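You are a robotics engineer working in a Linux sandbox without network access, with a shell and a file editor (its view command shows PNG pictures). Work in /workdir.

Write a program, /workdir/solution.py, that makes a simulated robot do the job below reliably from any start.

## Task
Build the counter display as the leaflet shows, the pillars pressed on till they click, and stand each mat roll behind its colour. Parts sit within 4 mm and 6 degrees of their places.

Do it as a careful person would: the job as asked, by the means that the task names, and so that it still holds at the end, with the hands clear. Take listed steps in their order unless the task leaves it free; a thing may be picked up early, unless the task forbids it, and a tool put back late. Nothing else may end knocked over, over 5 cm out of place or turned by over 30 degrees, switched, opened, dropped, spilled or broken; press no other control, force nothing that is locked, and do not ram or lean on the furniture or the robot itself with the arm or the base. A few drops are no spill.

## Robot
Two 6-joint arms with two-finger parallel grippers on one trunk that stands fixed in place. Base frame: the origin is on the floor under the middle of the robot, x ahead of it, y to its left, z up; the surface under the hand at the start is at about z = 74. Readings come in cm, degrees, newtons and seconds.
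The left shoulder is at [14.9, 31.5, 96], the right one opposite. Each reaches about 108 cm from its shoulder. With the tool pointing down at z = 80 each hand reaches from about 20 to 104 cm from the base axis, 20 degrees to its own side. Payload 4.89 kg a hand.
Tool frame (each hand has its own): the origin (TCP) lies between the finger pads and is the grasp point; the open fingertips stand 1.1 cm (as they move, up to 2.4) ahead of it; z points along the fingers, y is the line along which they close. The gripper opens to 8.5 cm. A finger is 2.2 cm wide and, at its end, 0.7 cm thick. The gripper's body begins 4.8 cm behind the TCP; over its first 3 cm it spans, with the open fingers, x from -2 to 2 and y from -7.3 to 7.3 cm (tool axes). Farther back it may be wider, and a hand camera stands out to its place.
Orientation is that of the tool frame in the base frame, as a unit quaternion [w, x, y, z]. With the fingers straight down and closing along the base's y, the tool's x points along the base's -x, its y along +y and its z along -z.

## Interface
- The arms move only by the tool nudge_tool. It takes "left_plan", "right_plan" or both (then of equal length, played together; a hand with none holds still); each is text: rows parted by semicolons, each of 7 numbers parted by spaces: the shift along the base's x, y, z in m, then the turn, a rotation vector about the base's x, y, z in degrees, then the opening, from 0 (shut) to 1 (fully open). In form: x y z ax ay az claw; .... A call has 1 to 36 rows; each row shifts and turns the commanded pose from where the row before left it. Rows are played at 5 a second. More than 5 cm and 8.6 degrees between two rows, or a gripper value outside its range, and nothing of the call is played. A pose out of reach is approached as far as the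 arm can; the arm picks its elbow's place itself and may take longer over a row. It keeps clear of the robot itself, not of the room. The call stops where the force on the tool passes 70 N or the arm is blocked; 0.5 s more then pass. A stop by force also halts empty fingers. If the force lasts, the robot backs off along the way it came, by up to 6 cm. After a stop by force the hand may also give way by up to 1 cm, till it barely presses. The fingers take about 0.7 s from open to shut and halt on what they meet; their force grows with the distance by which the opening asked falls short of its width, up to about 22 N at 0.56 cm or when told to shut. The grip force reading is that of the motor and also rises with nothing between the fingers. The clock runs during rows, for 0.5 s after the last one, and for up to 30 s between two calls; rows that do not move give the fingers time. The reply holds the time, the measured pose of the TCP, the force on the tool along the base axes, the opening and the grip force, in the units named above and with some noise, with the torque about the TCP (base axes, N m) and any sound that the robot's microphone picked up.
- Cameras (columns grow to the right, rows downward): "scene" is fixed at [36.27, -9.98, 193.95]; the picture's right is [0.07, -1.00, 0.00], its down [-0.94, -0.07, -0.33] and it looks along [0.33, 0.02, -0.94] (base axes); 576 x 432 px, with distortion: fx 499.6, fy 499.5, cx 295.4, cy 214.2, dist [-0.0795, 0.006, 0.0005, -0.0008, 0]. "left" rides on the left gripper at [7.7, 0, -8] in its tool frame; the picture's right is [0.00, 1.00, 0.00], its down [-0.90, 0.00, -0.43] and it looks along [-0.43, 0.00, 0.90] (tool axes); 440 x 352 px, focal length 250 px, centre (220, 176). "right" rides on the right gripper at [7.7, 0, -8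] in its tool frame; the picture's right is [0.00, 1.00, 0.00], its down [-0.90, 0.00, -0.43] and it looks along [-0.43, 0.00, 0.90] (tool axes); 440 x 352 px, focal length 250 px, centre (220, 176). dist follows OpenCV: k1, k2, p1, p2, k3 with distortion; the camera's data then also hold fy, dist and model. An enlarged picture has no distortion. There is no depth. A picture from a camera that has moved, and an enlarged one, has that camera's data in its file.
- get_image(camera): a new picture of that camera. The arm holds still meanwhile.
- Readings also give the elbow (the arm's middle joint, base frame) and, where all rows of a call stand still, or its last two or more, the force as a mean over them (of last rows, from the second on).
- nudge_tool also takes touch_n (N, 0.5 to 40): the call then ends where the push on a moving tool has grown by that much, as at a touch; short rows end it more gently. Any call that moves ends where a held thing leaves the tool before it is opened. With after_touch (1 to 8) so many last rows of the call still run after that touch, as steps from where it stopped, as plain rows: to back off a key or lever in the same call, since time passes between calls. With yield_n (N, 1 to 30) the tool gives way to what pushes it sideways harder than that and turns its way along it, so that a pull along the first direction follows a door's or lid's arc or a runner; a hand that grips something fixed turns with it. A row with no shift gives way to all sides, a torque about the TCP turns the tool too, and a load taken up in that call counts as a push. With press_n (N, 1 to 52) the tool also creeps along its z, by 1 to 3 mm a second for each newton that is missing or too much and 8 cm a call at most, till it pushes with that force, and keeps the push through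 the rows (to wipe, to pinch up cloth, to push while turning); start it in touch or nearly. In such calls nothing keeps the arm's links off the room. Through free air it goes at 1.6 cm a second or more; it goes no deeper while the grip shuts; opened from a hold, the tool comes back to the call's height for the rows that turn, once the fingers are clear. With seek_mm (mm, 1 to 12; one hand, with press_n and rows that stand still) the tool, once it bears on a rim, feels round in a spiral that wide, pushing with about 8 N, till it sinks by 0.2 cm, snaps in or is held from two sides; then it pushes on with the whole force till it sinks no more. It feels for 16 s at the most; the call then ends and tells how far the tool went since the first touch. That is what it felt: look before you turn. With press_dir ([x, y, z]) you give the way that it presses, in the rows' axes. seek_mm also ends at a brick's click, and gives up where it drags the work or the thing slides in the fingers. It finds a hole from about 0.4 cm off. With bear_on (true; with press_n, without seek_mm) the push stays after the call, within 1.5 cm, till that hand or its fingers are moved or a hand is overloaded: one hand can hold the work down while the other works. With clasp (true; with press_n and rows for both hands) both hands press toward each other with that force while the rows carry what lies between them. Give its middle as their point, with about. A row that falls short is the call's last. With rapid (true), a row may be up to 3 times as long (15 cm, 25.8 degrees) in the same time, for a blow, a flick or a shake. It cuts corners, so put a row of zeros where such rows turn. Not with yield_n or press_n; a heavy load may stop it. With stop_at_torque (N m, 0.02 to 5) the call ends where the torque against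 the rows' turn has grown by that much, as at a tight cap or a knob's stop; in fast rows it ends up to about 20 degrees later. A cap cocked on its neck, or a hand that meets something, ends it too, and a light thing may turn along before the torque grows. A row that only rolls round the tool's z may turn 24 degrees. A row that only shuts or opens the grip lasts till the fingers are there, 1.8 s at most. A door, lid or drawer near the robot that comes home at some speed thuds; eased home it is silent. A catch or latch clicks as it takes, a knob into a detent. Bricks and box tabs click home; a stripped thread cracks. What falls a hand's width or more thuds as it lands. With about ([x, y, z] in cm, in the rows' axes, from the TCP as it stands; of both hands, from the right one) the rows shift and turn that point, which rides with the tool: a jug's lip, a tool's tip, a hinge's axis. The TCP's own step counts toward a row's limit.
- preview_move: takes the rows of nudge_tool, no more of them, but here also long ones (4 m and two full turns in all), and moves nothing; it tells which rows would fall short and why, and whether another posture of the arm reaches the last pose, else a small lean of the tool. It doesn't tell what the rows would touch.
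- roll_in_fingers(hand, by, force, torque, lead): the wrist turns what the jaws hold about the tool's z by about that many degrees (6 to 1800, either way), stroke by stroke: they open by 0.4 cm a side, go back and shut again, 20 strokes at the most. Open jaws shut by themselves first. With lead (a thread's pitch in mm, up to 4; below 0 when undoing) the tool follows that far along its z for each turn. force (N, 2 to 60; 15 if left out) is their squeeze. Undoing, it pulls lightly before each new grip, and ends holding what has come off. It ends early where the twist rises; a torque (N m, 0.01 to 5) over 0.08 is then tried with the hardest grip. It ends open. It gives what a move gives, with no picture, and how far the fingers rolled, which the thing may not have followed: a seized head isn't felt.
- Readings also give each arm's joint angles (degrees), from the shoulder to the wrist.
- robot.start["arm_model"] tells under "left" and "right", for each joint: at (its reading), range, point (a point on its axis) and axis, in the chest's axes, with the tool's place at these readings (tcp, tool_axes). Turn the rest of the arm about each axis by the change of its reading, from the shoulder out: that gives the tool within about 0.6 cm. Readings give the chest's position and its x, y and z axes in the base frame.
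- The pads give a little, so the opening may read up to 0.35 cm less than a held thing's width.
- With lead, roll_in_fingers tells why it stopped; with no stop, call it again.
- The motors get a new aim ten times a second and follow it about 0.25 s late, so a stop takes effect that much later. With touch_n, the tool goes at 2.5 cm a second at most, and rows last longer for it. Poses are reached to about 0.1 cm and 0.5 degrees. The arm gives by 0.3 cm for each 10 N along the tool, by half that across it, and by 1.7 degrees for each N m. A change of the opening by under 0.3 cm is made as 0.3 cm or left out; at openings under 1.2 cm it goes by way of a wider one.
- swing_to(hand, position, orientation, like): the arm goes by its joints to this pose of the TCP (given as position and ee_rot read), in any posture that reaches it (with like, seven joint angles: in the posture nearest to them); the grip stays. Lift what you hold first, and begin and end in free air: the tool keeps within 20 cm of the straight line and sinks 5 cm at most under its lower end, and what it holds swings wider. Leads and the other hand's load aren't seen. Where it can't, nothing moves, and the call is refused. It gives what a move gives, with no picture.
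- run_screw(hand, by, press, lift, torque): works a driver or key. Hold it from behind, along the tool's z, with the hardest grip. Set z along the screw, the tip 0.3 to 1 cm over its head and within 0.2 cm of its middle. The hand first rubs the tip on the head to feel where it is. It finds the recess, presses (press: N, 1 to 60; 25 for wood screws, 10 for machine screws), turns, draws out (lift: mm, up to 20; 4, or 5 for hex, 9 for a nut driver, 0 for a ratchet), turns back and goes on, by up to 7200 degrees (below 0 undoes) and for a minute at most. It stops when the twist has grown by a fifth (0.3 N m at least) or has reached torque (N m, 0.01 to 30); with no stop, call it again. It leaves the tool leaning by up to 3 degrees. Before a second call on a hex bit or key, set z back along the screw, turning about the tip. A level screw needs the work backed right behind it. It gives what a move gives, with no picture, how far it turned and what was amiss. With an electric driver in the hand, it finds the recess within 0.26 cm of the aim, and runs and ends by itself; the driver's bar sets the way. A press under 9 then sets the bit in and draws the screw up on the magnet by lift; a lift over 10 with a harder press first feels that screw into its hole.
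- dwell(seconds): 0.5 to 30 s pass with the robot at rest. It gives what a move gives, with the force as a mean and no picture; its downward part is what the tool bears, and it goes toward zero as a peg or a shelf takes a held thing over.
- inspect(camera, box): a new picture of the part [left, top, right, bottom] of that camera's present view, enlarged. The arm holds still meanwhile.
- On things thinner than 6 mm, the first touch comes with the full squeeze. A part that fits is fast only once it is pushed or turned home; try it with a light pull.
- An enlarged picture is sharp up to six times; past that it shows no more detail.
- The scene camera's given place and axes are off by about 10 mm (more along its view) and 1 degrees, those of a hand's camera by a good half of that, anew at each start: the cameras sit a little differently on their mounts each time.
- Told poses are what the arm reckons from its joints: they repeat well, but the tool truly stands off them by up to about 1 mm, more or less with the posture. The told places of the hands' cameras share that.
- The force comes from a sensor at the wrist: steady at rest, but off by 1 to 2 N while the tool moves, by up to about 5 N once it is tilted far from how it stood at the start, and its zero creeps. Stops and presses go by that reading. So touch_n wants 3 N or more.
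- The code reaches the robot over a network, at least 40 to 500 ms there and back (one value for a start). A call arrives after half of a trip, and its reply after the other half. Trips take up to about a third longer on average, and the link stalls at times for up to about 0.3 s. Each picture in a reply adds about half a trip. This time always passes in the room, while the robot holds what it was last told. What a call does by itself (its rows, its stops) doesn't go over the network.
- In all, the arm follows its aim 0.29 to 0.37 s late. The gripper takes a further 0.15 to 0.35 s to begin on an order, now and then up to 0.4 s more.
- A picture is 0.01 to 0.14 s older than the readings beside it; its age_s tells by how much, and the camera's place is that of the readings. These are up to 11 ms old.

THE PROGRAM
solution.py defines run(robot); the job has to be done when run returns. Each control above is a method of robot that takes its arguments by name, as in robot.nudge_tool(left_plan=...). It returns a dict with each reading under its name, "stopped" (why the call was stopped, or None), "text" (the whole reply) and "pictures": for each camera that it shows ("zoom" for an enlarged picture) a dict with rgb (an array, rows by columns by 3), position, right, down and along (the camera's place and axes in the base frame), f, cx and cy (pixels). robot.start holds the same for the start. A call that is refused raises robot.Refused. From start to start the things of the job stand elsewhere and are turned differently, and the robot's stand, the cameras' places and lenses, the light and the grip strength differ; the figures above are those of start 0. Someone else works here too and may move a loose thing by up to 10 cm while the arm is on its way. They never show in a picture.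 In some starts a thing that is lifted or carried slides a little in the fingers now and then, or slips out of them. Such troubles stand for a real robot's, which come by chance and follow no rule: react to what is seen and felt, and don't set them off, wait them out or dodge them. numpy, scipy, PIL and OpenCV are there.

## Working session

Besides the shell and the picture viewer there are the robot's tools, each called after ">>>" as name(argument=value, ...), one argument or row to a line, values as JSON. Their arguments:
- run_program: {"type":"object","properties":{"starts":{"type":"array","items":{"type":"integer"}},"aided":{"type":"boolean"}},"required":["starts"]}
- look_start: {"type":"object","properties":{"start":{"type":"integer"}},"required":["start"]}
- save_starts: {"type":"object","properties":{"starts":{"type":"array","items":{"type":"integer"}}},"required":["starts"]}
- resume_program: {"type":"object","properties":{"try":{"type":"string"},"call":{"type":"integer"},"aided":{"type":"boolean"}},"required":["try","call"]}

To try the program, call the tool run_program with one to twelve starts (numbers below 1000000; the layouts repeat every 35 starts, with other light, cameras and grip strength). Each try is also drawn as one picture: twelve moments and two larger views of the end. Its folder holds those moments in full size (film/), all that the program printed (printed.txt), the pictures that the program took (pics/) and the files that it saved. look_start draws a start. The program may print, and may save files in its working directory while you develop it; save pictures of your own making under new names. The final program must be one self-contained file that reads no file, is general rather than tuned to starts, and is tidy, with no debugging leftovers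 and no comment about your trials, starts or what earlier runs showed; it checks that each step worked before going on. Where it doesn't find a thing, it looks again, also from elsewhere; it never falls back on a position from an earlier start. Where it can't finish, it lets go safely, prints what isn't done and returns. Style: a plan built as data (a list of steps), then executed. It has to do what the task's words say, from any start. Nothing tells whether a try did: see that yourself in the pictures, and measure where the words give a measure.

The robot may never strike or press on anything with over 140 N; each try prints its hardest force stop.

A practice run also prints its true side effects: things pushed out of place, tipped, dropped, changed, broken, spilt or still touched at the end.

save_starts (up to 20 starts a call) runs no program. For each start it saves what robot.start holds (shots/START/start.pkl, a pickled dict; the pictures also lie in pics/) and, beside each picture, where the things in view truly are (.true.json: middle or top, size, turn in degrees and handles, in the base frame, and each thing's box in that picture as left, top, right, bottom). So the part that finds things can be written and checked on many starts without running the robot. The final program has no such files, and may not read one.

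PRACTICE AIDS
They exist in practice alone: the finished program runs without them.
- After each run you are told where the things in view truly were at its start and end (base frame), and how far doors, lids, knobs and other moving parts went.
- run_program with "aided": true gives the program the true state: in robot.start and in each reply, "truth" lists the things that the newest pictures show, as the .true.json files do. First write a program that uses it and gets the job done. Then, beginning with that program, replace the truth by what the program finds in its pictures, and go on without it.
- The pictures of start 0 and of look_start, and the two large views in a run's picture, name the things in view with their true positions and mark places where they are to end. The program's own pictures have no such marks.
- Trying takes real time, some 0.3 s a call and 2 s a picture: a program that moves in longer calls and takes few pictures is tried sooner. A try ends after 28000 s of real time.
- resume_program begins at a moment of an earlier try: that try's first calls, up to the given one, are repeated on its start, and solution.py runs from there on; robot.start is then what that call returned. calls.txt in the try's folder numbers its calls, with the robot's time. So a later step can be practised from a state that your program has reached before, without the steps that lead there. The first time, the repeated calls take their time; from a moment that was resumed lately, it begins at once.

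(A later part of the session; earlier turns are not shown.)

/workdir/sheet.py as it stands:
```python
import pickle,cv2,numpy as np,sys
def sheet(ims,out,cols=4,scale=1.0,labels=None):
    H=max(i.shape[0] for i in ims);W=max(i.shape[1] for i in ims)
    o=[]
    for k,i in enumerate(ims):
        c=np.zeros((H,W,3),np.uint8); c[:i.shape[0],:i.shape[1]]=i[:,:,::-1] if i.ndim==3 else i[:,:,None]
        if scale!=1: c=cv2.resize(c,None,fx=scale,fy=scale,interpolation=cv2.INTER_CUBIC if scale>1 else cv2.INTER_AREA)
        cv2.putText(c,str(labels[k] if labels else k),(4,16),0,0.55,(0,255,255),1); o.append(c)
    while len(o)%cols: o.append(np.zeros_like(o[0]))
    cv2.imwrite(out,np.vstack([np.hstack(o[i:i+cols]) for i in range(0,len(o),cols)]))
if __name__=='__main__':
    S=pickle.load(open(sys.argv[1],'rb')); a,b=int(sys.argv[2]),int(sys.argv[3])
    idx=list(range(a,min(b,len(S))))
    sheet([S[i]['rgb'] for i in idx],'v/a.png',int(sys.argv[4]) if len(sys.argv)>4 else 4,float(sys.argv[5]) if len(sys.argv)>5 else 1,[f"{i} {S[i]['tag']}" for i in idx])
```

```bash
cd /workdir && cat src/p4_motion.py
```

```text
# ---------------------------------------------------------------- the arms

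def camera_pose(shot):
    pose = shift(*shot["position"])
    axes = np.column_stack([shot["right"], shot["down"], shot["along"]])
    pose[:3, :3] = Rotation.from_matrix(axes).as_matrix()
    return pose


class Arm:
    """One arm: its readings, its camera and what it holds."""

    def __init__(self, robot, side):
        self.robot, self.side = robot, side
        self.load, self.in_hand = None, None
        self.grip, self.origin = None, None  # which grip the load is held with, and where it was
        self.heard = ""
        self.mount, self.hand_margin = np.eye(4), 0.7
        self.gains = np.ones(3, np.float32)
        self.read(robot.start)
        self.opening = self.gap
        told_tool = camera_pose(robot.start["pictures"][side]) @ inv(CAMERA)
        self.camera_shift = shift(*self.tool[:3, 3] - told_tool[:3, 3])

    def read(self, reply):
        w, x, y, z = reply[self.side + "_ee_rot"]
        tool = shift(*reply[self.side + "_position"])
        tool[:3, :3] = Rotation.from_quat([x, y, z, w]).as_matrix()
        self.set_tool(tool)
        self.gap = reply[self.side + "_finger_gap"]
        self.heard += str(reply.get("heard") or "")

    def call(self, control, **arguments):
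        try:
            return getattr(self.robot, control)(**arguments)
        except self.robot.Refused as refusal:
            raise Trouble(f"refused: {refusal}") from None

    def set_tool(self, tool):
        self.tool = tool
        if self.load:
            self.load.pose = tool @ self.in_hand

    def hold(self, thing):
        self.load = thing
        self.in_hand = inv(self.tool) @ thing.pose if thing else None

    def holds(self, part):
        width = HANDLING[part.kind].width
        return 0.8 * width - 0.2 < self.gap < width + 0.4

    def check_load(self):
        if self.load and not self.holds(self.load):
            raise Trouble(f"the {self.load.kind} has slipped out of the fingers")

    def carried(self):
        """The balls of hand and load in the tool frame."""
        load = Thing(self.load.kind, self.in_hand).solids()[:2] if self.load else []
        return np.vstack([hand_balls(self.gap)] + [solid.balls() for solid in load])

    def balls(self, tool=None):
        centres, radii = arm_balls(self.side, self.tool if tool is None else tool, self.carried())
        return np.nan_to_num(np.column_stack([centres[0], radii]))

    def load_rows(self):
        """Which of the balls belong to the load."""
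        return slice(len(hand_balls(0)), len(self.carried()))

    def play(self, poses, opening=None, **options):
        """Goes through these poses; tells whether the motion was stopped on the way."""
        self.opening = self.opening if opening is None else opening
        claw = min(self.opening / FULL_GAP, 1)
        rows = [" ".join(f"{value:.5f}" for value in (*(b - a)[:3, 3] / 100, *turn_between(a, b), claw))
                for a, b in zip([self.tool] + poses, poses)]
        for first in range(0, len(rows), 36):
            plan = {self.side + "_plan": "; ".join(rows[first:first + 36])}
            reply = self.call("nudge_tool", **plan, **options)
            self.read(reply)
            self.check_load()
            if reply["stopped"]:
                return True
        return False

    def take_way(self, way, opening=None):
        if self.play(way + way[-1:], opening) or distance(self.tool, way[-1]) > 1.5:
            raise Trouble("the arm was stopped on its way")

    def go(self, goal, step=2.0):
        self.take_way(straight(self.tool, goal, step))

    def feel(self, goal, force, step=0.5):
        """Goes straight on till the goal or a touch; tells whether it touched."""
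        return self.play(straight(self.tool, goal, step), touch_n=force)

    def seek(self, force):
        """Feels round for the way in, then pushes straight down with this force."""
        self.play([self.tool] * 3, press_n=force, press_dir=[0, 0, -1], seek_mm=6)

    def set_opening(self, opening):
        self.play([self.tool], opening)

    def picture(self, around=None):
        """A picture of the hand's camera, enlarged around these points if any are given."""
        if around is None:
            shot = self.call("get_image", camera=self.side)["pictures"][self.side]
        else:
            shot = self.call("inspect", camera=self.side, box=self.box_around(around))["pictures"]["zoom"]
        camera = self.camera_shift @ camera_pose(shot)
        self.set_tool(camera @ inv(CAMERA))
        picture = Picture(shot, camera @ self.mount, self.gains)
        hand = hand_balls(self.gap)
        picture.blot(np.column_stack([apply(self.tool, hand[:, :3]), hand[:, 3]]), self.hand_margin)
        self.gains = picture.gains
        return picture

    def box_around(self, points):
        whole = self.robot.start["pictures"][self.side]
        size = np.array(whole["rgb"].shape[1::-1])
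        local = apply(inv(self.tool @ CAMERA @ self.mount), points)
        pixels = whole["f"] * local[:, :2] / np.maximum(local[:, 2:], 1) + (whole["cx"], whole["cy"])
        low, high = (pixels.min(0) - 12).clip(0, size), (pixels.max(0) + 12).clip(0, size)
        extent = size * np.clip(((high - low) / size).max(), 0.2, 1)
        corner = ((low + high - extent) / 2).clip(0, size - extent)
        return [int(value) for value in (*corner, *(corner + extent))]


# ---------------------------------------------------------------- keeping clear

FAR = 4.0


def clearance(side, tools, carried, things, other_arm=None):
    """For each tool pose the least gap to the things and the other arm; -inf if out of reach."""
    tools = np.reshape(tools, (-1, 4, 4))
    gaps, within = np.full(len(tools), -np.inf), reachable(side, tools)
    if not within.any():
        return gaps
    centres, radii = arm_balls(side, tools[within], carried)
    radii = np.broadcast_to(radii, centres.shape[:2])
    least = np.full(radii.shape, FAR)
    for thing in things:
        corners = thing.corners()
        low, high = corners.min(0), corners.max(0)
        near = (np.abs(centres - (low + high) / 2) < (high - low) / 2 + radii[..., None] + FAR).all(-1)
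        if near.any():
            least[near] = np.minimum(least[near], thing.gap(centres[near]) - radii[near])
    if other_arm is not None:
        apart = cdist(centres.reshape(-1, 3), other_arm[:, :3]) - other_arm[:, 3]
        least = np.minimum(least, apart.min(1).reshape(least.shape) - radii - 2)
    gaps[within] = least.min(1)
    return gaps


def strain(side, tools):
    """A cost that grows as the joints near their limits."""
    joints = solve_arm(side, tools)[0]
    margin = np.minimum(joints - JOINT_LOW, JOINT_HIGH - joints)
    return np.nan_to_num((np.maximum(1 - margin / 20, 0) ** 2).sum(1), nan=np.inf)


def joint_way(side, start, goal):
    """The poses after start on the way by the joints, each within one row of the last."""
    first, last = solve_arm(side, [start, goal])[0]
    count = int(np.abs(last - first).max() / 8) + 1
    while True:
        way = [tool_at(side, first + (last - first) * k / count) for k in range(1, count)] + [goal]
        longest = max(max(distance(a, b) / 4.4, np.linalg.norm(turn_between(a, b)) / 8)
                      for a, b in zip([start] + way, way))
        if longest <= 1:
            return way
        count = int(count * longest) + 1


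def plain_exits(side, end):
    """Ways out of a tight place, upward and towards the shoulder: cost, corner, last pose."""
    inward = (apply(MIRROR[side], SHOULDER) - end[:3, 3]) * [1, 1, 0]
    inward /= np.linalg.norm(inward)
    for up, back in product((0, 3, 6, 10, 14, 19, 25, 32), (0, 7, 16, 28)):
        for early in (0, 0.5) if up and back else (0,):
            yield up + 1.2 * back + early, shift(z=up * early) @ end, shift(*up * UP + back * inward) @ end


def odd_exits(side, end):
    """The plain ways out and many more, in all directions and with the tool turning."""
    yield from plain_exits(side, end)
    dice = np.random.default_rng(0)
    for _ in range(300):
        way, spin = dice.uniform((-15, -15, 0), (15, 15, 25)), dice.normal(0, (12, 12, 70))
        corner = placed(turn(z=spin[2] * dice.random()) @ end, end[:3, 3] + UP * way[2] * dice.random())
        last = placed(turn(*spin) @ end, end[:3, 3] + way)
        yield np.linalg.norm(way) + np.linalg.norm(spin) / 5, corner, last


def route(side, start, goal, gaps):
    """A way of one row per pose from start to goal, judged by the function gaps."""
    def free(exits, end):
        allowed, found, options = min(gaps([end])[0] - 0.1, 1.0), [], list(exits(side, end))
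        for (cost, corner, via), room in zip(options, gaps([via for _, _, via in options])):
            if room > 2:
                way = [pose for a, b in ((end, corner), (corner, via)) if not np.allclose(a, b)
                       for pose in straight(a, b, 3)]
                rooms = gaps(way + [via])
                drags = any(gap < -0.6 and np.hypot(*(pose - end)[:2, 3]) > 0.1
                            for pose, gap in zip(way, rooms))
                if rooms.min() > allowed and not drags:
                    found.append((cost + 25 * (room < 2.8), way))
        return sorted(found, key=lambda pair: pair[0])[:45]

    first = []
    if not reachable(side, start)[0]:
        near = [start @ offset(sign * size * row) for size in (1, 2.5, 4) for sign in (-1, 1)
                for row in np.diag([1, 1, 1, 2, 2, 2])]
        start = max(near, key=lambda tool: gaps([tool])[0])
        first = [start]
    if not reachable(side, [start, goal]).all():
        raise Trouble("the pose is out of reach")
    for exits in (plain_exits, odd_exits):
        pairs = product(free(exits, start), free(exits, goal))
        for (_, out), (_, into) in sorted(pairs, key=lambda pair: pair[0][0] + pair[1][0]):
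            way = joint_way(side, ([start] + out)[-1], ([goal] + into)[-1])
            if gaps(way).min() > 2:
                return first + out + out[-1:] + way + ([goal] + into)[::-1]
    raise Trouble("no free way")


def viewpoints(side, point, away):
    """Tool poses whose camera sees this point, clear of the fingers, from so far away."""
    heading = np.degrees(np.arctan2(*(point - apply(MIRROR[side], SHOULDER))[1::-1]))
    turns = [pointing(heading + aside, tilt, roll) for tilt in (0, 15, 30, 45)
             for aside in ((-45, 0, 45) if tilt else (0,)) for roll in range(-180, 180, 20)]
    sight = apply(CAMERA, np.array([0, -0.14, 0.99]) * away)
    return np.array([placed(tool, point - tool[:3, :3] @ sight) for tool in turns])


# ---------------------------------------------------------------- choosing grips

APPROACH = 5.0


@dataclass
class Handling:
    """How a kind of part is gripped. A grip is a cost and the tool's pose on the part."""
    width: float
    opening: float
    twins: list
    grips: list
    give: float = 1.0  # how freely the part sits across the pads


def grip(point, tilt, ahead, heading=0):
    """The tool, leaning by tilt, with this point of the part so far ahead of its TCP."""
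    return shift(*point) @ pointing(heading, tilt) @ shift(z=-ahead)


def tip_grip(height, tilt, radius, room=0.17):
    """A grip with the fingertips' corners only, so far above what a lying rod rests on."""
    sine, cosine = np.sin(np.radians(abs(tilt))), abs(np.cos(np.radians(tilt)))
    return grip((0, 0, height), tilt, fingertip(2 * radius) - (radius - room - 1.1 * cosine) / sine)


def either_way(*tilts):
    return sorted({sign * tilt for tilt in tilts for sign in (1, -1)})


def blind(tilt):
    """The cost of a grip that puts the camera over a rod's top, from where it misses the seat."""
    return BLIND * (tilt < -10)


EASY, BLIND = 8, 20  # costs of grips
ABOUT_AXIS = [turn(z=angle) for angle in range(0, 360, 15)]
ROLL_HANDLING = Handling(
    3.2, 4.7, ABOUT_AXIS + [twin @ shift(z=15) @ turn(x=180) for twin in ABOUT_AXIS],
    [(abs(tilt - 20) / 10 + cost, grip((0, 0, height), tilt, ahead)) for tilt in (0, 10, 20, 30, 45)
     for cost, height, ahead in ((0, 13.0, 0.8), (0.4, 13.8, 1.3))]
    + [(cost + blind(tilt), tip_grip(height, tilt, 1.6, 0.4))
       for cost, height in ((5, 11.5), (7, 13.8)) for tilt in either_way(45, 60)]
    + [(6 + abs(height - 7.5), tip_grip(height, tilt, 1.6, 0.5))
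       for height in (7.5, 10.5, 13.5) for tilt in either_way(90, 115)])
HANDLING = {
    "pillar": Handling(
        2.0, 3.8, ABOUT_AXIS,
        [(abs(tilt - 10) / 30 + blind(tilt), grip((0, 0, 4.4), tilt, 0.7))
         for tilt in either_way(0, 15, 30, 45)]
        + [(2 + abs(tilt) / 40 + blind(tilt), tip_grip(4.2, tilt, 1.0)) for tilt in either_way(45, 55, 65)]
        + [(4 + abs(height - 3), tip_grip(height, tilt, 1.0, 0.4))
           for height in (0.8, 2.0, 3.0, 4.0, 5.2) for tilt in either_way(60, 90, 120)]),
    "deck": Handling(
        1.5, 3.6, [np.eye(4)],
        [(abs(tilt) / 25 + abs(x) / 3,
          grip((x, SLOT, 0.8 + 1.1 * np.sin(np.radians(abs(tilt)))), tilt, fingertip(1.5), heading))
         for x in either_way(0, 3) for tilt in either_way(0, 15, 30, 45) for heading in (0, 180)]),
    "card": Handling(
        0.4, 6.0, [np.eye(4), turn(z=180)],
        [(abs(tilt) / 30 + abs(x) / 6, grip((x, 0, 13.3), tilt, min(abs(tilt) / 26 - 1.2, 0.9)))
         for x in either_way(0, 3.5, 6.5) for tilt in either_way(0, 20, 40, 55, 70)],
        give=0.2),
    **dict.fromkeys(COLUMNS, ROLL_HANDLING),
}
SKEWS = either_way(0, 6, 12, 17, 22)


def room_around(thing, others):
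    """The least gap between a thing and the others."""
    balls = np.vstack([solid.balls() for solid in thing.solids()[:2]])
    return min((other.gap(balls[:, :3]) - balls[:, 3]).min() for other in others)


def rise_to_free(thing, others, room=0.9):
    """How far a thing must go straight up to be so far clear of the others."""
    for rise in np.arange(2, 20, 0.5):
        if room_around(Thing(thing.kind, shift(z=rise) @ thing.pose), others) > room:
            break
    return rise


class Stance:
    """A part at a place, and what it costs to grip it or let it go there."""

    def __init__(self, part, things, headroom=0.0, skews=(0,)):
        self.part, self.things, self.skews = part, things, skews
        self.handling = HANDLING[part.kind]
        self.rise = rise_to_free(part, things)
        self.lift = self.rise + headroom
        self.escape = rise_to_free(part, things, 2.8)
        self.known = {}

    def moved(self, group, motion):
        """The stance after the part and these things have made this motion."""
        part = replace(self.part, pose=motion @ self.part.pose)
        things = [replace(each, pose=motion @ each.pose) if each in group else each for each in self.things]
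        return Stance(part, things, self.lift - self.rise, self.skews)

    def best(self, side, number):
        """The cost and the tool's pose for one of the part's grips, in its best variant."""
        if (side, number) not in self.known:
            hold = self.handling.grips[number][1]
            square = [self.part.pose @ twin @ hold for twin in self.handling.twins]
            tools = np.array([placed(turn(z=skew) @ tool, tool[:3, 3])
                              for skew in self.skews for tool in square])
            costs = np.repeat(np.abs(self.skews) / 2.5, len(self.handling.twins)) + self.costs(side, tools)
            self.known[side, number] = costs.min(), tools[costs.argmin()]
        return self.known[side, number]

    def is_served_by(self, side):
        return any(self.best(side, number)[0] < np.inf for number in range(len(self.handling.grips)))

    def gripped(self, side, number):
        """The part's pose, turned into the twin on which this grip is best."""
        return self.best(side, number)[1] @ inv(self.handling.grips[number][1])

    def costs(self, side, tools):
        raised = shift(z=self.lift) @ tools
        costs = 2 * strain(side, tools) + strain(side, raised) + np.where(tools[:, 2, 2] < -0.2, 0, np.inf)
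        costs += np.minimum(strain(side, shift(z=self.escape) @ tools), 2) / 2
        able = np.isfinite(costs)
        if able.any():
            hand = hand_balls(self.handling.opening)
            near = [tools[able] @ shift(z=-back) for back in (0, 1.5, 3, APPROACH)]
            above = [shift(z=self.lift * share) @ tools[able] for share in (0.3, 0.6, 1)]
            own = clearance(side, near, hand, [self.part, THE_TABLE]).reshape(4, -1).min(0)
            gaps = clearance(side, near + above, hand, self.things).reshape(7, -1).min(0)
            roll = solve_arm(side, tools[able])[0][:, 5]
            fits = (own > 0.15) & (gaps > 0.2)
            costs[able] += np.where(fits, 3 * np.maximum(1 - gaps, 0) + np.abs(roll) / 400, np.inf)
        return costs


def choose_grip(source, target, tried=()):
    """The cheapest way to carry a part with one grip: cost, side, grip number."""
    best = (np.inf, None, None)
    grips = source.handling.grips
    for number in np.argsort([cost for cost, _ in grips]):
        for side in MIRROR:
            cost = grips[number][0] + 0.7 * tried.count((side, number))
            for stance in (source, target):
                cost += stance.best(side, number)[0] if cost < best[0] else 0
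            if cost < best[0]:
                best = (cost, side, number)
    return best
```

```bash
cd /workdir && cat src/p5_cell.py; grep -n "def slide" -A32 src_045/p6_job.py | head -90; sed -n 278,290p runs/051_start96/calls.txt | cut -c1-700
```

```text
# ---------------------------------------------------------------- the workplace

# Poses of the right hand; the left one's are their mirror images.
PARKED = shift(45, -55, 110) @ DOWN
OVERVIEWS = [shift(60, -25, 113) @ pointing(0, 5), shift(77, -38, 111) @ pointing(90, 0),
             shift(75, -8, 110) @ pointing(-90, 0)]
OTHER_VIEWS = [shift(62, -46, 112) @ pointing(0, 5), shift(86, -24, 112) @ pointing(0, 10, 140),
               shift(66, -4, 112) @ pointing(10, 5)]
LOOSE = ["leaflet", "deck", "card", *COLUMNS, *COLUMNS, "roll holder"] + ["pillar"] * 4


def mirrored(side, pose):
    return MIRROR[side] @ pose @ MIRROR[side]


def holder_under_card(things):
    """These things, with the card's holder under the card as long as that stands in it."""
    for card in things:
        if card.kind == "card" and np.allclose(card.pose[2, 2:], (1, TABLE_TOP + 1.6)):
            holder = Thing("card holder", card.pose @ shift(z=-1.6))
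            return [thing for thing in things if thing.kind != holder.kind] + [holder]
    return things


class Workplace:
    """The two arms and what is known of the things on the table."""

    def __init__(self, robot):
        self.arms = {side: Arm(robot, side) for side in MIRROR}
        self.things = [UNSEEN]
        self.display = []  # the base and the parts that sit on it
        self.table = None  # the outline of the table top, as far as it was seen
        self.homes = {}  # where things of each kind stood before they were dragged
        self.tried, self.setbacks = [], 0  # the grips and the troubles of the present step
        self.dice = np.random.default_rng(0)

    def other(self, arm):
        return next(other for other in self.arms.values() if other is not arm)

    def loaded(self):
        return [arm for arm in self.arms.values() if arm.load]

    def all_but(self, *excepted):
        return [thing for thing in self.things if thing not in excepted]

    def loose(self, kind):
        return [thing for thing in self.all_but(*self.display) if thing.kind == kind]

    def carrier(self):
        """The part of the display that the next parts go into."""
        return next((part for part in self.display if part.kind == "deck"), self.display[0])

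    def seat(self, place):
        """A place on the base, told from the carrier."""
        return inv(self.carrier().pose) @ self.display[0].pose @ place

    def marks(self):
        """The parts that show best where the display stands."""
        return self.display if self.carrier().kind == "base" else [self.carrier()]

    def is_over_table(self, thing):
        corners = thing.solids()[0].corners()
        return min(cv2.pointPolygonTest(self.table, corner[:2].tolist(), True) for corner in corners) >= 0

    # ---- moving

    def gaps(self, arm):
        carried, things = arm.carried(), self.all_but(arm.load) + [THE_TABLE]
        other = self.other(arm).balls()
        return lambda tools: clearance(arm.side, tools, carried, things, other)

    def travel(self, arm, goal, opening=None):
        arm.take_way(route(arm.side, arm.tool, goal, self.gaps(arm)), opening)

    def park(self, arm):
        goal = mirrored(arm.side, PARKED)
        if distance(arm.tool, goal) > 2:
            self.travel(arm, goal)

    def park_both(self):
        """Parks the arms in whichever order leaves each a free way."""
        first, second = self.arms.values()
        try:
            self.park(first)
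        except Trouble:
            self.park(second)
            self.park(first)
        self.park(second)

    def rise(self, arm, height):
        """Goes straight up by so much, or as far as that is free."""
        way = straight(arm.tool, shift(z=height) @ arm.tool)
        gaps = self.gaps(arm)([arm.tool] + way)
        free = np.logical_and.accumulate(gaps[1:] > min(gaps[0] - 0.1, 1.0))
        if free.any():
            arm.go(way[free.sum() - 1])

    def take_turn(self, side):
        self.park(self.other(self.arms[side]))
        return self.arms[side]

    # ---- looking

    def view(self, arm, subjects, distances, dislike):
        """Brings the camera to a free viewpoint on these things, the one disliked least."""
        spots = np.array([subject.middle() for subject in subjects])
        tools = np.concatenate([viewpoints(arm.side, spots.mean(0), away) for away in distances])
        tools = tools[reachable(arm.side, tools)]
        joints, eyes = solve_arm(arm.side, tools)[0], (tools @ CAMERA)[:, :3, 3]
        sights = spots.mean(0) - eyes
        sights /= np.linalg.norm(sights, axis=1, keepdims=True)
        working = self.other(arm).balls()
        around = self.all_but(UNSEEN, *subjects) + [THE_TABLE]
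        solids = [solid for thing in around for solid in thing.solids()]
        solids += [Solid(shift(*ball[:3]), np.full(3, ball[3]), 0, True) for ball in working if ball[3] > 2]
        corners = subjects[0].solids()[0].corners()
        targets = np.vstack([spots, 0.2 * spots[0] + 0.8 * corners[::len(corners) // 8]])
        hidden = np.mean([np.min([s.entry(spot, eyes, 0.7) for s in solids], 0) < 1 for spot in targets], 0)
        effort = np.abs(joints - solve_arm(arm.side, arm.tool)[0]).max(1) / 150
        costs = dislike(sights, joints) + 10 * hidden + np.nan_to_num(effort) + 3 * strain(arm.side, tools)
        costs += self.dice.uniform(0, 2 * self.setbacks, len(costs))  # after a trouble: from elsewhere
        # The other arm may be at work: it needs room to go on downward.
        room = np.vstack([working, working - (0, 0, 6, 0)])
        free = clearance(arm.side, tools, arm.carried(), self.things + [THE_TABLE], room) > 3.5
        if free.any():
            self.travel(arm, tools[free][costs[free].argmin()])
        elif max(distances) < 70:
            self.view(arm, subjects, [max(distances) + 10], dislike)
        else:
            raise Trouble("no place to look from")

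    def overview(self, views):
        pictures = {}
        self.park_both()
        for side in MIRROR:
            arm, pictures[side] = self.take_turn(side), []
            for view in views:
                self.travel(arm, mirrored(side, view), None if arm.load else FULL_GAP)
                pictures[side].append(arm.picture())
                pictures[side][-1].blot(arm.balls()[arm.load_rows()], 1.5)
        return pictures

    def calibrate(self):
        """Finds the base and, from pictures of it all round, how the cameras sit on the hands."""
        pictures = self.overview(OVERVIEWS + OTHER_VIEWS * bool(self.setbacks))
        score, base = find_base(pictures.values())
        if score < 0.33:
            raise Trouble("the base is not to be seen")
        for side in ("left", "right"):
            arm = self.take_turn(side)
            for roll in (85, 0, -85, -150):
                self.view(arm, [base], (36, 42),
                          lambda sights, joints: np.abs(joints[:, 5] - roll) / 20 + 4 * sights[:, 2])
                pictures[side].append(arm.picture())
        every = sum(pictures.values(), [])
        told = {side: pictures[side][0].pose for side in MIRROR}
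        adjust_cameras(pictures.values(), [base])
        face_front(base, every)
        score, deck = find("deck", every, [base])
        marks = [base, deck] if score > 0.3 else [base]
        adjust_cameras(pictures.values(), marks, FINE)
        enough = 0.6 - 0.1 * self.setbacks  # if it stays low, the camera is blurry
        if min(support(own, [base], marks) for own in pictures.values()) < enough:
            raise Trouble("the pictures of the base do not agree")
        for side, arm in self.arms.items():
            arm.mount = arm.mount @ inv(told[side]) @ pictures[side][0].pose
            arm.hand_margin = 0.35
        self.display, self.things = [base], [UNSEEN] + marks
        self.table = cv2.convexHull(np.float32(GRID[table_share(every, [], 6) > 0.75]))
        return every

    def survey(self, pictures=None):
        """Brings what is known up to date; looks from elsewhere too if anything is missing."""
        pictures = pictures or sum(self.overview(OVERVIEWS).values(), [])
        if not self.locate(pictures):
            self.things.append(UNSEEN)
            self.locate(pictures + sum(self.overview(OTHER_VIEWS).values(), []))

    def locate(self, pictures):
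        """Keeps the things that are where they were and searches for the rest; True if none lack."""
        held = [arm.load for arm in self.loaded()]
        scene = self.all_but(UNSEEN, *held)
        complete = self.locate_display(pictures, scene)
        if complete:
            self.display = [part for part in self.display if part.kind not in (*COLUMNS, "card")
                            or support(pictures, [part], scene, 0.8 if part.kind == "card" else 0.3) > 0.3]
        known = self.display + held + [
            thing for thing in self.all_but(UNSEEN, *self.display, *held)
            if thing.kind == "card holder" or follow(pictures, [thing], [thing], scene)]
        for number, kind in enumerate(LOOSE):
            if sum(thing.kind == kind for thing in known) <= LOOSE[:number].count(kind):
                thing = look_for(kind, pictures, known, self.setbacks and kind in HANDLING)
                if thing:
                    known.append(thing)
                else:
                    complete = False
                    known += self.loose(kind) if kind == "leaflet" else []
            known = holder_under_card(known)
        self.things = known
        for thing in self.all_but(*self.display):
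            if thing.kind in COLUMNS:
                follow(pictures, [thing], [thing], known)
        return complete

    def locate_display(self, pictures, scene):
        carrier = self.carrier()
        if follow(pictures, self.marks(), self.display, scene):
            return True
        height = carrier.pose[2, 3] - TABLE_TOP
        _, layers, yaws = RESTS[carrier.kind][0]
        rest = shift(z=height), [(level + height, colours) for level, colours in layers], yaws
        held = [arm.load for arm in self.loaded()]
        score, found = find(carrier.kind, pictures, held, [rest])
        if score < 0.15:
            return False
        if carrier.kind == "base":
            face_front(found, pictures)
        motion = found.pose @ inv(carrier.pose)
        for part in self.display:
            part.pose = motion @ part.pose
        return follow(pictures, self.marks(), self.display, self.display + held)
138:def slides(work, rod):
139-    """The shifts along its axis that take a lying rod to where it can be gripped, shortest first."""
140-    others, axis = work.all_but(rod), rod.pose[:3, 2] * (1, 1, 0)
141-    for length in sorted(either_way(*range(4, 25, 2)), key=abs):
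142-        track = [shift(*step) for step in np.linspace(0 * axis, length * axis, abs(length))]
143-        rooms = [room_around(Thing(rod.kind, step @ rod.pose), others) for step in track]
144-        end = Stance(Thing(rod.kind, track[-1] @ rod.pose), others)
145-        if min(rooms) > min(rooms[0], 0) - 0.5 and work.is_over_table(end.part):
146-            if choose_grip(end, end)[0] < np.inf:
147-                yield track
148-
149-
150:def slide_free(work, rod):
151-    """Presses the shut fingers on a lying rod that no grip serves for, and drags it free."""
152-    top = shift(*rod.middle() + rod.solids()[0].half[0] * UP) @ turn(z=yaw_of(rod.pose @ turn(y=-90)))
153-    tools = [top @ pointing(heading, tilt) @ shift(-1.1 * np.sign(tilt), 0, -fingertip(0))
154-             for tilt in sorted(either_way(0, 20, 35), key=abs) for heading in range(0, 360, 45)]
155-    for track in slides(work, rod):
156-        for tool, side in product(tools, MIRROR):
157-            way = [shift(z=height) @ step @ tool for height in (0, APPROACH) for step in track]
158-            if clearance(side, way, hand_balls(0), work.all_but(rod)).min() > 0.15:
159-                arm = work.take_turn(side)
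160-                work.travel(arm, shift(z=APPROACH) @ tool, 0)
161-                arm.feel(shift(z=-0.5) @ tool, 4)
162-                arm.play(straight(arm.tool, track[-1] @ arm.tool, 0.6), press_n=5, press_dir=[0, 0, -1])
163-                return arm.go(shift(z=APPROACH) @ arm.tool)
164-    raise Trouble(f"no grip serves for the {rod.kind}")
165-
166-
167-def move_over(work, source, target):
168-    """Takes a part to a place on the table from which one grip brings it to its target."""
169-    if choose_grip(source, source)[0] < np.inf:
170-        for stop in free_places(work, source.part, target.part.middle()[:2] - (12, 0)):
171-            cost, side, number = choose_grip(source, stop, work.tried)
172-            if cost < np.inf and choose_grip(stop, target)[0] < 8:
173-                arm = approach(work, source, side, number)
174-                pick_up(work, arm, source, number)
175-                return set_down(work, arm, stop.gripped(side, number))
176-    raise Trouble(f"no grip serves for the {source.part.kind}")
177-
178-
179-# ---------------------------------------------------------------- putting in
180-
181-# How far a part may be off in the fingers: slid down, turned as well, anyhow, or once measured.
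182-SLID = np.array([0.1, 0.08, 0.5, 0.4, 0.3, 0.4])
278 695.2 s nudge_tool
279 695.3 s inspect
280 707.5 s nudge_tool
281 707.6 s inspect
282 709.4 s nudge_tool
283 710.8 s nudge_tool
284 718.0 s nudge_tool
285 719.2 s nudge_tool
286 720.6 s nudge_tool
287 726.4 s nudge_tool
288 729.7 s nudge_tool
289 729.8 s get_image
290 734.0 s nudge_tool
```

```bash
cd /workdir && cat wrap.py; ls runs/051_start96; cat show.py; cat dev.py
```

```text
# ================================================================ development wrapper
import pickle, time, traceback
_LOG = open('log.txt', 'w'); _PICS = []; _STATE = {'clock': 0, 'truth': {}, 'depth': 0, 'calls': 0}
np.set_printoptions(formatter={'float_kind': lambda v: f'{v:.2f}'.replace('0.', '.', int(abs(v) < .995)).replace('-.00', '0').replace('.00', '0' if abs(v) < .5 else '')}, linewidth=200)
def log(*a):
    print(f"{_STATE['clock']:6.1f} #{_STATE['calls']:<3}" + ' ' * _STATE['depth'], *a, file=_LOG, flush=True)
class _Spy:
    def __init__(s, r): s.r = r; s.start = r.start; s.Refused = r.Refused
    def __getattr__(s, n):
        def call(**k):
            r = getattr(s.r, n)(**k); _STATE['calls'] += 1
            _STATE['clock'] = r.get('clock', _STATE['clock'])
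            if r.get('truth') is not None and r.get('pictures'): _STATE['truth'] = r['truth']
            if n == 'nudge_tool':
                side = 'left' if 'left_plan' in k else 'right'
                if r['stopped'] or r.get('heard') or 'touch_n' in k or 'seek_mm' in k:
                    log('.', side[0], k.get('touch_n') or ('SEEK' if 'seek_mm' in k else None), str(r['stopped'])[:0 if 'as was asked' in str(r['stopped']) else 200], 'heard' if r.get('heard') else '', r.get('heard') or '', 'p', r[side + '_position'], 'F', r[side + '_wrist_force'], 'gap', r[side + '_finger_gap'])
            return r
        return call
_pinit = Picture.__init__
def _pi(s, shot, pose, gains):
    _pinit(s, shot, pose, gains); s.shot = shot; s.number = len(_PICS); s.truth = _STATE['truth']; _PICS.append(s)
Picture.__init__ = _pi
_NAMES = {'base': 'display base', 'deck': 'hole deck', 'card': 'header card', 'pillar': 'pillar', 'roll holder': 'roll holder', 'leaflet': 'leaflet'}
def _terr(t, pics):
    c = apply(t.pose, [0, 0, {'pillar': 3.55, 'leaflet': 13.25, 'base': 1.5, 'deck': 1.3, 'roll holder': 1.6}.get(t.kind, 7.5)])
    q = min((x for p in pics for x in (p.truth or []) if x['name'] == _NAMES.get(t.kind, 'mat roll')), key=lambda x: np.linalg.norm(c - x['centre']), default=None)
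    return '' if q is None else f"err {c - q['centre']}" + (f" yaw {(yaw_of(t.pose) - q['yaw'] + 90) % 180 - 90:.1f}" if t.kind in ('base', 'deck', 'card') else '') + f" tilt {np.degrees(np.arccos(min(1, abs(t.pose[2, 2])))):.1f}/{q['tilt']}"
_SNAPS = []
def _snap(tag, pics, things, scene):
    _SNAPS.append((tag, [(p.number, p.pose.copy(), p.labels == 0) for p in pics[:6]], [scene.index(t) if t in scene else None for t in things], [(t.kind, t.pose.copy(), t.squeeze) for t in scene]))
def _wrap(owner, name, after=None):
    f = getattr(owner, name) if isinstance(owner, type) else owner[name]
    def g(*a, **k):
        pre = after(a, None, None) if after else None
        _STATE['depth'] += 1
        try: r = f(*a, **k)
        except Trouble as e:
            if not getattr(e, 'told', 0): log('!!', name, type(e).__name__, e); e.told = 1
            raise
        finally: _STATE['depth'] -= 1
        if after: after(a, r, pre or True)
        return r
    setattr(owner, name, g) if isinstance(owner, type) else owner.__setitem__(name, g)
def _a_settle(a, r, pre):
    t = a[1][0]
    if pre is None: return [t.pose]
    if len(a) < 5 and (len(a[0]) <= 4 or not r):
        log('settle', t.kind, r, 'pic', a[0][0].number, 'moved', (t.pose - pre[0])[:3, 3], f'sup {support(a[0], a[1], a[3]):.2f}', _terr(t, a[0]))
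        _snap('settle', a[0], a[1], list(a[3]))
def _a_sight(a, r, pre):
    w, arm = a[0], a[1]
    if pre is None: return [arm.in_hand, w.carrier().pose, len(_PICS)]
    P = _PICS[pre[2]:]; d = arm.in_hand @ inv(pre[0])
    log('sight', r, 'pic', pre[2], 'inhand', d[:3, 3], turn_between(np.eye(4), d), f'sup {support(P, [arm.load], w.things):.2f}', 'carrier', (w.carrier().pose - pre[1])[:2, 3], f'{yaw_of(w.carrier().pose @ inv(pre[1])):.2f} sup {support(P, w.marks(), w.things):.2f}', _terr(arm.load, P), '|', _terr(w.carrier(), P).split(' tilt')[0])
    _snap('sight', P, [arm.load] + w.marks(), list(w.things))
def _a_check(a, r, pre):
    pass
_cs = check_seat
def check_seat(work, arm, part, seat):
    n = len(_PICS)
    lean = None
    try: lean = _cs(work, arm, part, seat); return lean
    finally:
        P = _PICS[n:]; d = inv(work.carrier().pose @ seat) @ part.pose
        log('CHECK pic', n, *(('off', d[:3, 3], turn_between(np.eye(4), d)) if lean is None else ('lean', np.degrees(lean[:2]))), f'sup {support(P, [part], work.things):.2f} carrier {support(P, work.marks(), work.things):.2f}', _terr(part, P))
        _snap('check', P, [part] + work.marks(), list(work.things))
def _a_pick(a, r, pre):
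    if pre is None:
        G = a[2].handling.grips[a[3]][1]
        log('PICK', a[2].part.kind, a[1].side, 'grip', a[3], f'tilt {np.degrees(np.arctan2(G[0, 2], -G[2, 2])):.0f}', 'at', a[2].part.pose[:3, 3], f'cost {a[2].best(a[1].side, a[3])[0]:.1f}')
def _a_locate(a, r, pre):
    if pre is not None:
        log('LOCATE', r, ' '.join(f'{t.kind[:4]}{"*" * (t in a[0].display)} {support(a[1], [t], a[0].things):.2f}' + (' ' + _terr(t, a[1])[4:].split(']')[0] + ']' if max([0] + [abs(float(v)) for v in _terr(t, a[1])[5:].split(']')[0].split()]) > .3 else '') for t in a[0].things if t.kind not in ('card holder', 'unseen')))
        _snap('locate', a[1], [t for t in a[0].things if t.kind not in ('card holder', 'unseen')], list(a[0].things))
def _a_step(a, r, pre):
    if pre is None: log('STEP', a[1].name)
_wrap(globals(), 'follow', _a_settle); _wrap(Workplace, 'locate', _a_locate)
_wrap(globals(), 'sight_in', _a_sight); _wrap(globals(), 'pick_up', _a_pick); _wrap(globals(), 'approach'); _wrap(globals(), 'fit_part', _a_step)
for _n in ('travel', 'calibrate', 'survey', 'view'): _wrap(Workplace, _n)
for _n in _EXTRA: _wrap(globals(), _n, lambda a, r, pre, _n=_n: log(_n, '->', r if isinstance(r, bool) else '') if pre and _n not in ('hover', 'put_in', 'check_seat', 'fetch') else None)
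def _final():
    tr = {}
    for p in _PICS[-6:]:
        for x in p.truth or []: tr[x['name'], tuple(np.round(x['centre'], 0))] = x
    base = next((x for x in tr.values() if x['name'] == 'display base'), None)
    if base is None: return
    B = inv(shift(*base['centre'][:2], 74) @ turn(z=base['yaw'])); out = []; ok = 0
    want = {'pillar': [(x, y, 5.55) for x, y in STUDS], 'hole deck': [(0, 0, 9.3)], 'header card': [(0, s * SLOT, 16.1) for s in (1, -1)], 'mat roll': [(x, s * y, 8.7) for x, y in RECESSES for s in (1, -1)]}
    for x in tr.values():
        if x['name'] in want:
            e = min((apply(B, x['centre']) - w for w in want[x['name']]), key=np.linalg.norm)
            out.append(f"{x['name'].split()[-1][:4]} {np.linalg.norm(e):.2f}/{x['tilt']}")
    log('FINAL', ' '.join(sorted(out)))
_run = run
def run(robot):
    t0 = time.time()
    try: _run(_Spy(robot))
    except Exception: log(traceback.format_exc()); print(traceback.format_exc()[-400:])
    try: _final()
    except Exception: log(traceback.format_exc())
    log('END', f'real {time.time() - t0:.0f}s cpu {time.process_time():.0f}s pics {len(_PICS)}')
    pickle.dump(([dict(p.shot, pose=p.pose, gains=p.gains, truth=p.truth) for p in _PICS], _SNAPS), open('dev.pkl', 'wb'))
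calls.txt
dev.pkl
film
film.png
log.txt
pics
printed.txt
solution.py
from dev import *
import sys
def load_run(d): return pickle.load(open(f'runs/{d}/dev.pkl','rb'))
def snap(D,n):
    """picture n with its last snapshot"""
    shots,snaps=D; sh=shots[n]; pic=Picture(sh,sh['pose'],sh['gains']); pic.rgb=sh['rgb']
    for tag,pics,idx,scene in reversed(snaps):
        for k,pose,mask in pics:
            if k==n:
                pic.pose=pose; pic.labels[mask]=0; S=[Thing(*t) for t in scene]
                return pic,[S[i] for i in idx if i is not None],S
    return pic,[],[]
if __name__=='__main__':
    ims=[];lab=[]
    for a in sys.argv[1:]:
        if '_' in a: D=load_run(a); continue
        pic,T,S=snap(D,int(a)); im=overlay(pic,T,S); m=pic.labels==0; im[m]=im[m]*.6+np.array([40,0,40]); ims.append(im); lab.append(a)
    sheet(ims,'v/a.png',3 if len(ims)!=4 else 2,1 if len(ims)>4 else 1.3,lab)
import glob,pickle,time,numpy as np,cv2
from sheet import sheet
np.set_printoptions(precision=2,suppress=True,linewidth=170)
exec(''.join(open(f).read() for f in sorted(glob.glob('/workdir/src/p*.py'))))
STARTS=(1,2,3,5,6,9,10,11,14,17,18,22)
def told(shot):
    T=np.eye(4); u,_,v=np.linalg.svd(np.column_stack([shot['right'],shot['down'],shot['along']])); T[:3,:3]=u@v; T[:3,3]=shot['position']; return T
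def dataset(s):
    S=pickle.load(open(f'/workdir/runs/008_start{s}/shots.pkl','rb')); P=[]
    for side in('right','left'):
        q=[p for p in S if p['side']==side]
        off=np.mean([(told(p)@inv(CAMERA))[:3,3]-p['p'] for p in q],0)
        for p in q:
            cam=shift(*-off)@told(p); pic=Picture(p,cam,np.ones(3,np.float32)); pic.side=side; pic.tag=p['tag']; pic.rgb=p['rgb']; pic.told=cam.copy()
            b=hand_balls(p['gap']); b[:,:3]=apply(cam@inv(CAMERA),b[:,:3]); pic.blot(b,0.5); P.append(pic)
    T={(t['name'],tuple(t['centre'])):t for p in S for t in p['truth']}
    return P,list(T.values())
PAL=np.zeros((256,3),np.uint8)
for k,c in zip((TABLE,FLOOR,WHITE,DARK,WOOD,RED,PINK,PURPLE),((90,130,220),(0,120,0),(255,255,255),(60,60,60),(220,160,60),(255,0,0),(255,150,200),(130,0,200))): PAL[k]=c
def overlay(pic,things,scene,span=.15,scale=1):
    im=cv2.resize(pic.rgb,None,fx=scale,fy=scale,interpolation=cv2.INTER_CUBIC)
    for t in things:
        if t.kind=='card holder': continue
        P,N,C=expected_edges(pic,t,scene)
        if not len(P): continue
        o,seen=measure_edges(pic,P,N,C,span)
        for u,a,b in zip(pic.project(P)[0],o,seen):
            cv2.circle(im,tuple(np.int32((u+.5)*scale).tolist()),1,(0,255,0) if np.isfinite(a) else (255,0,255) if b else (255,255,0),-1)
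    return im
```

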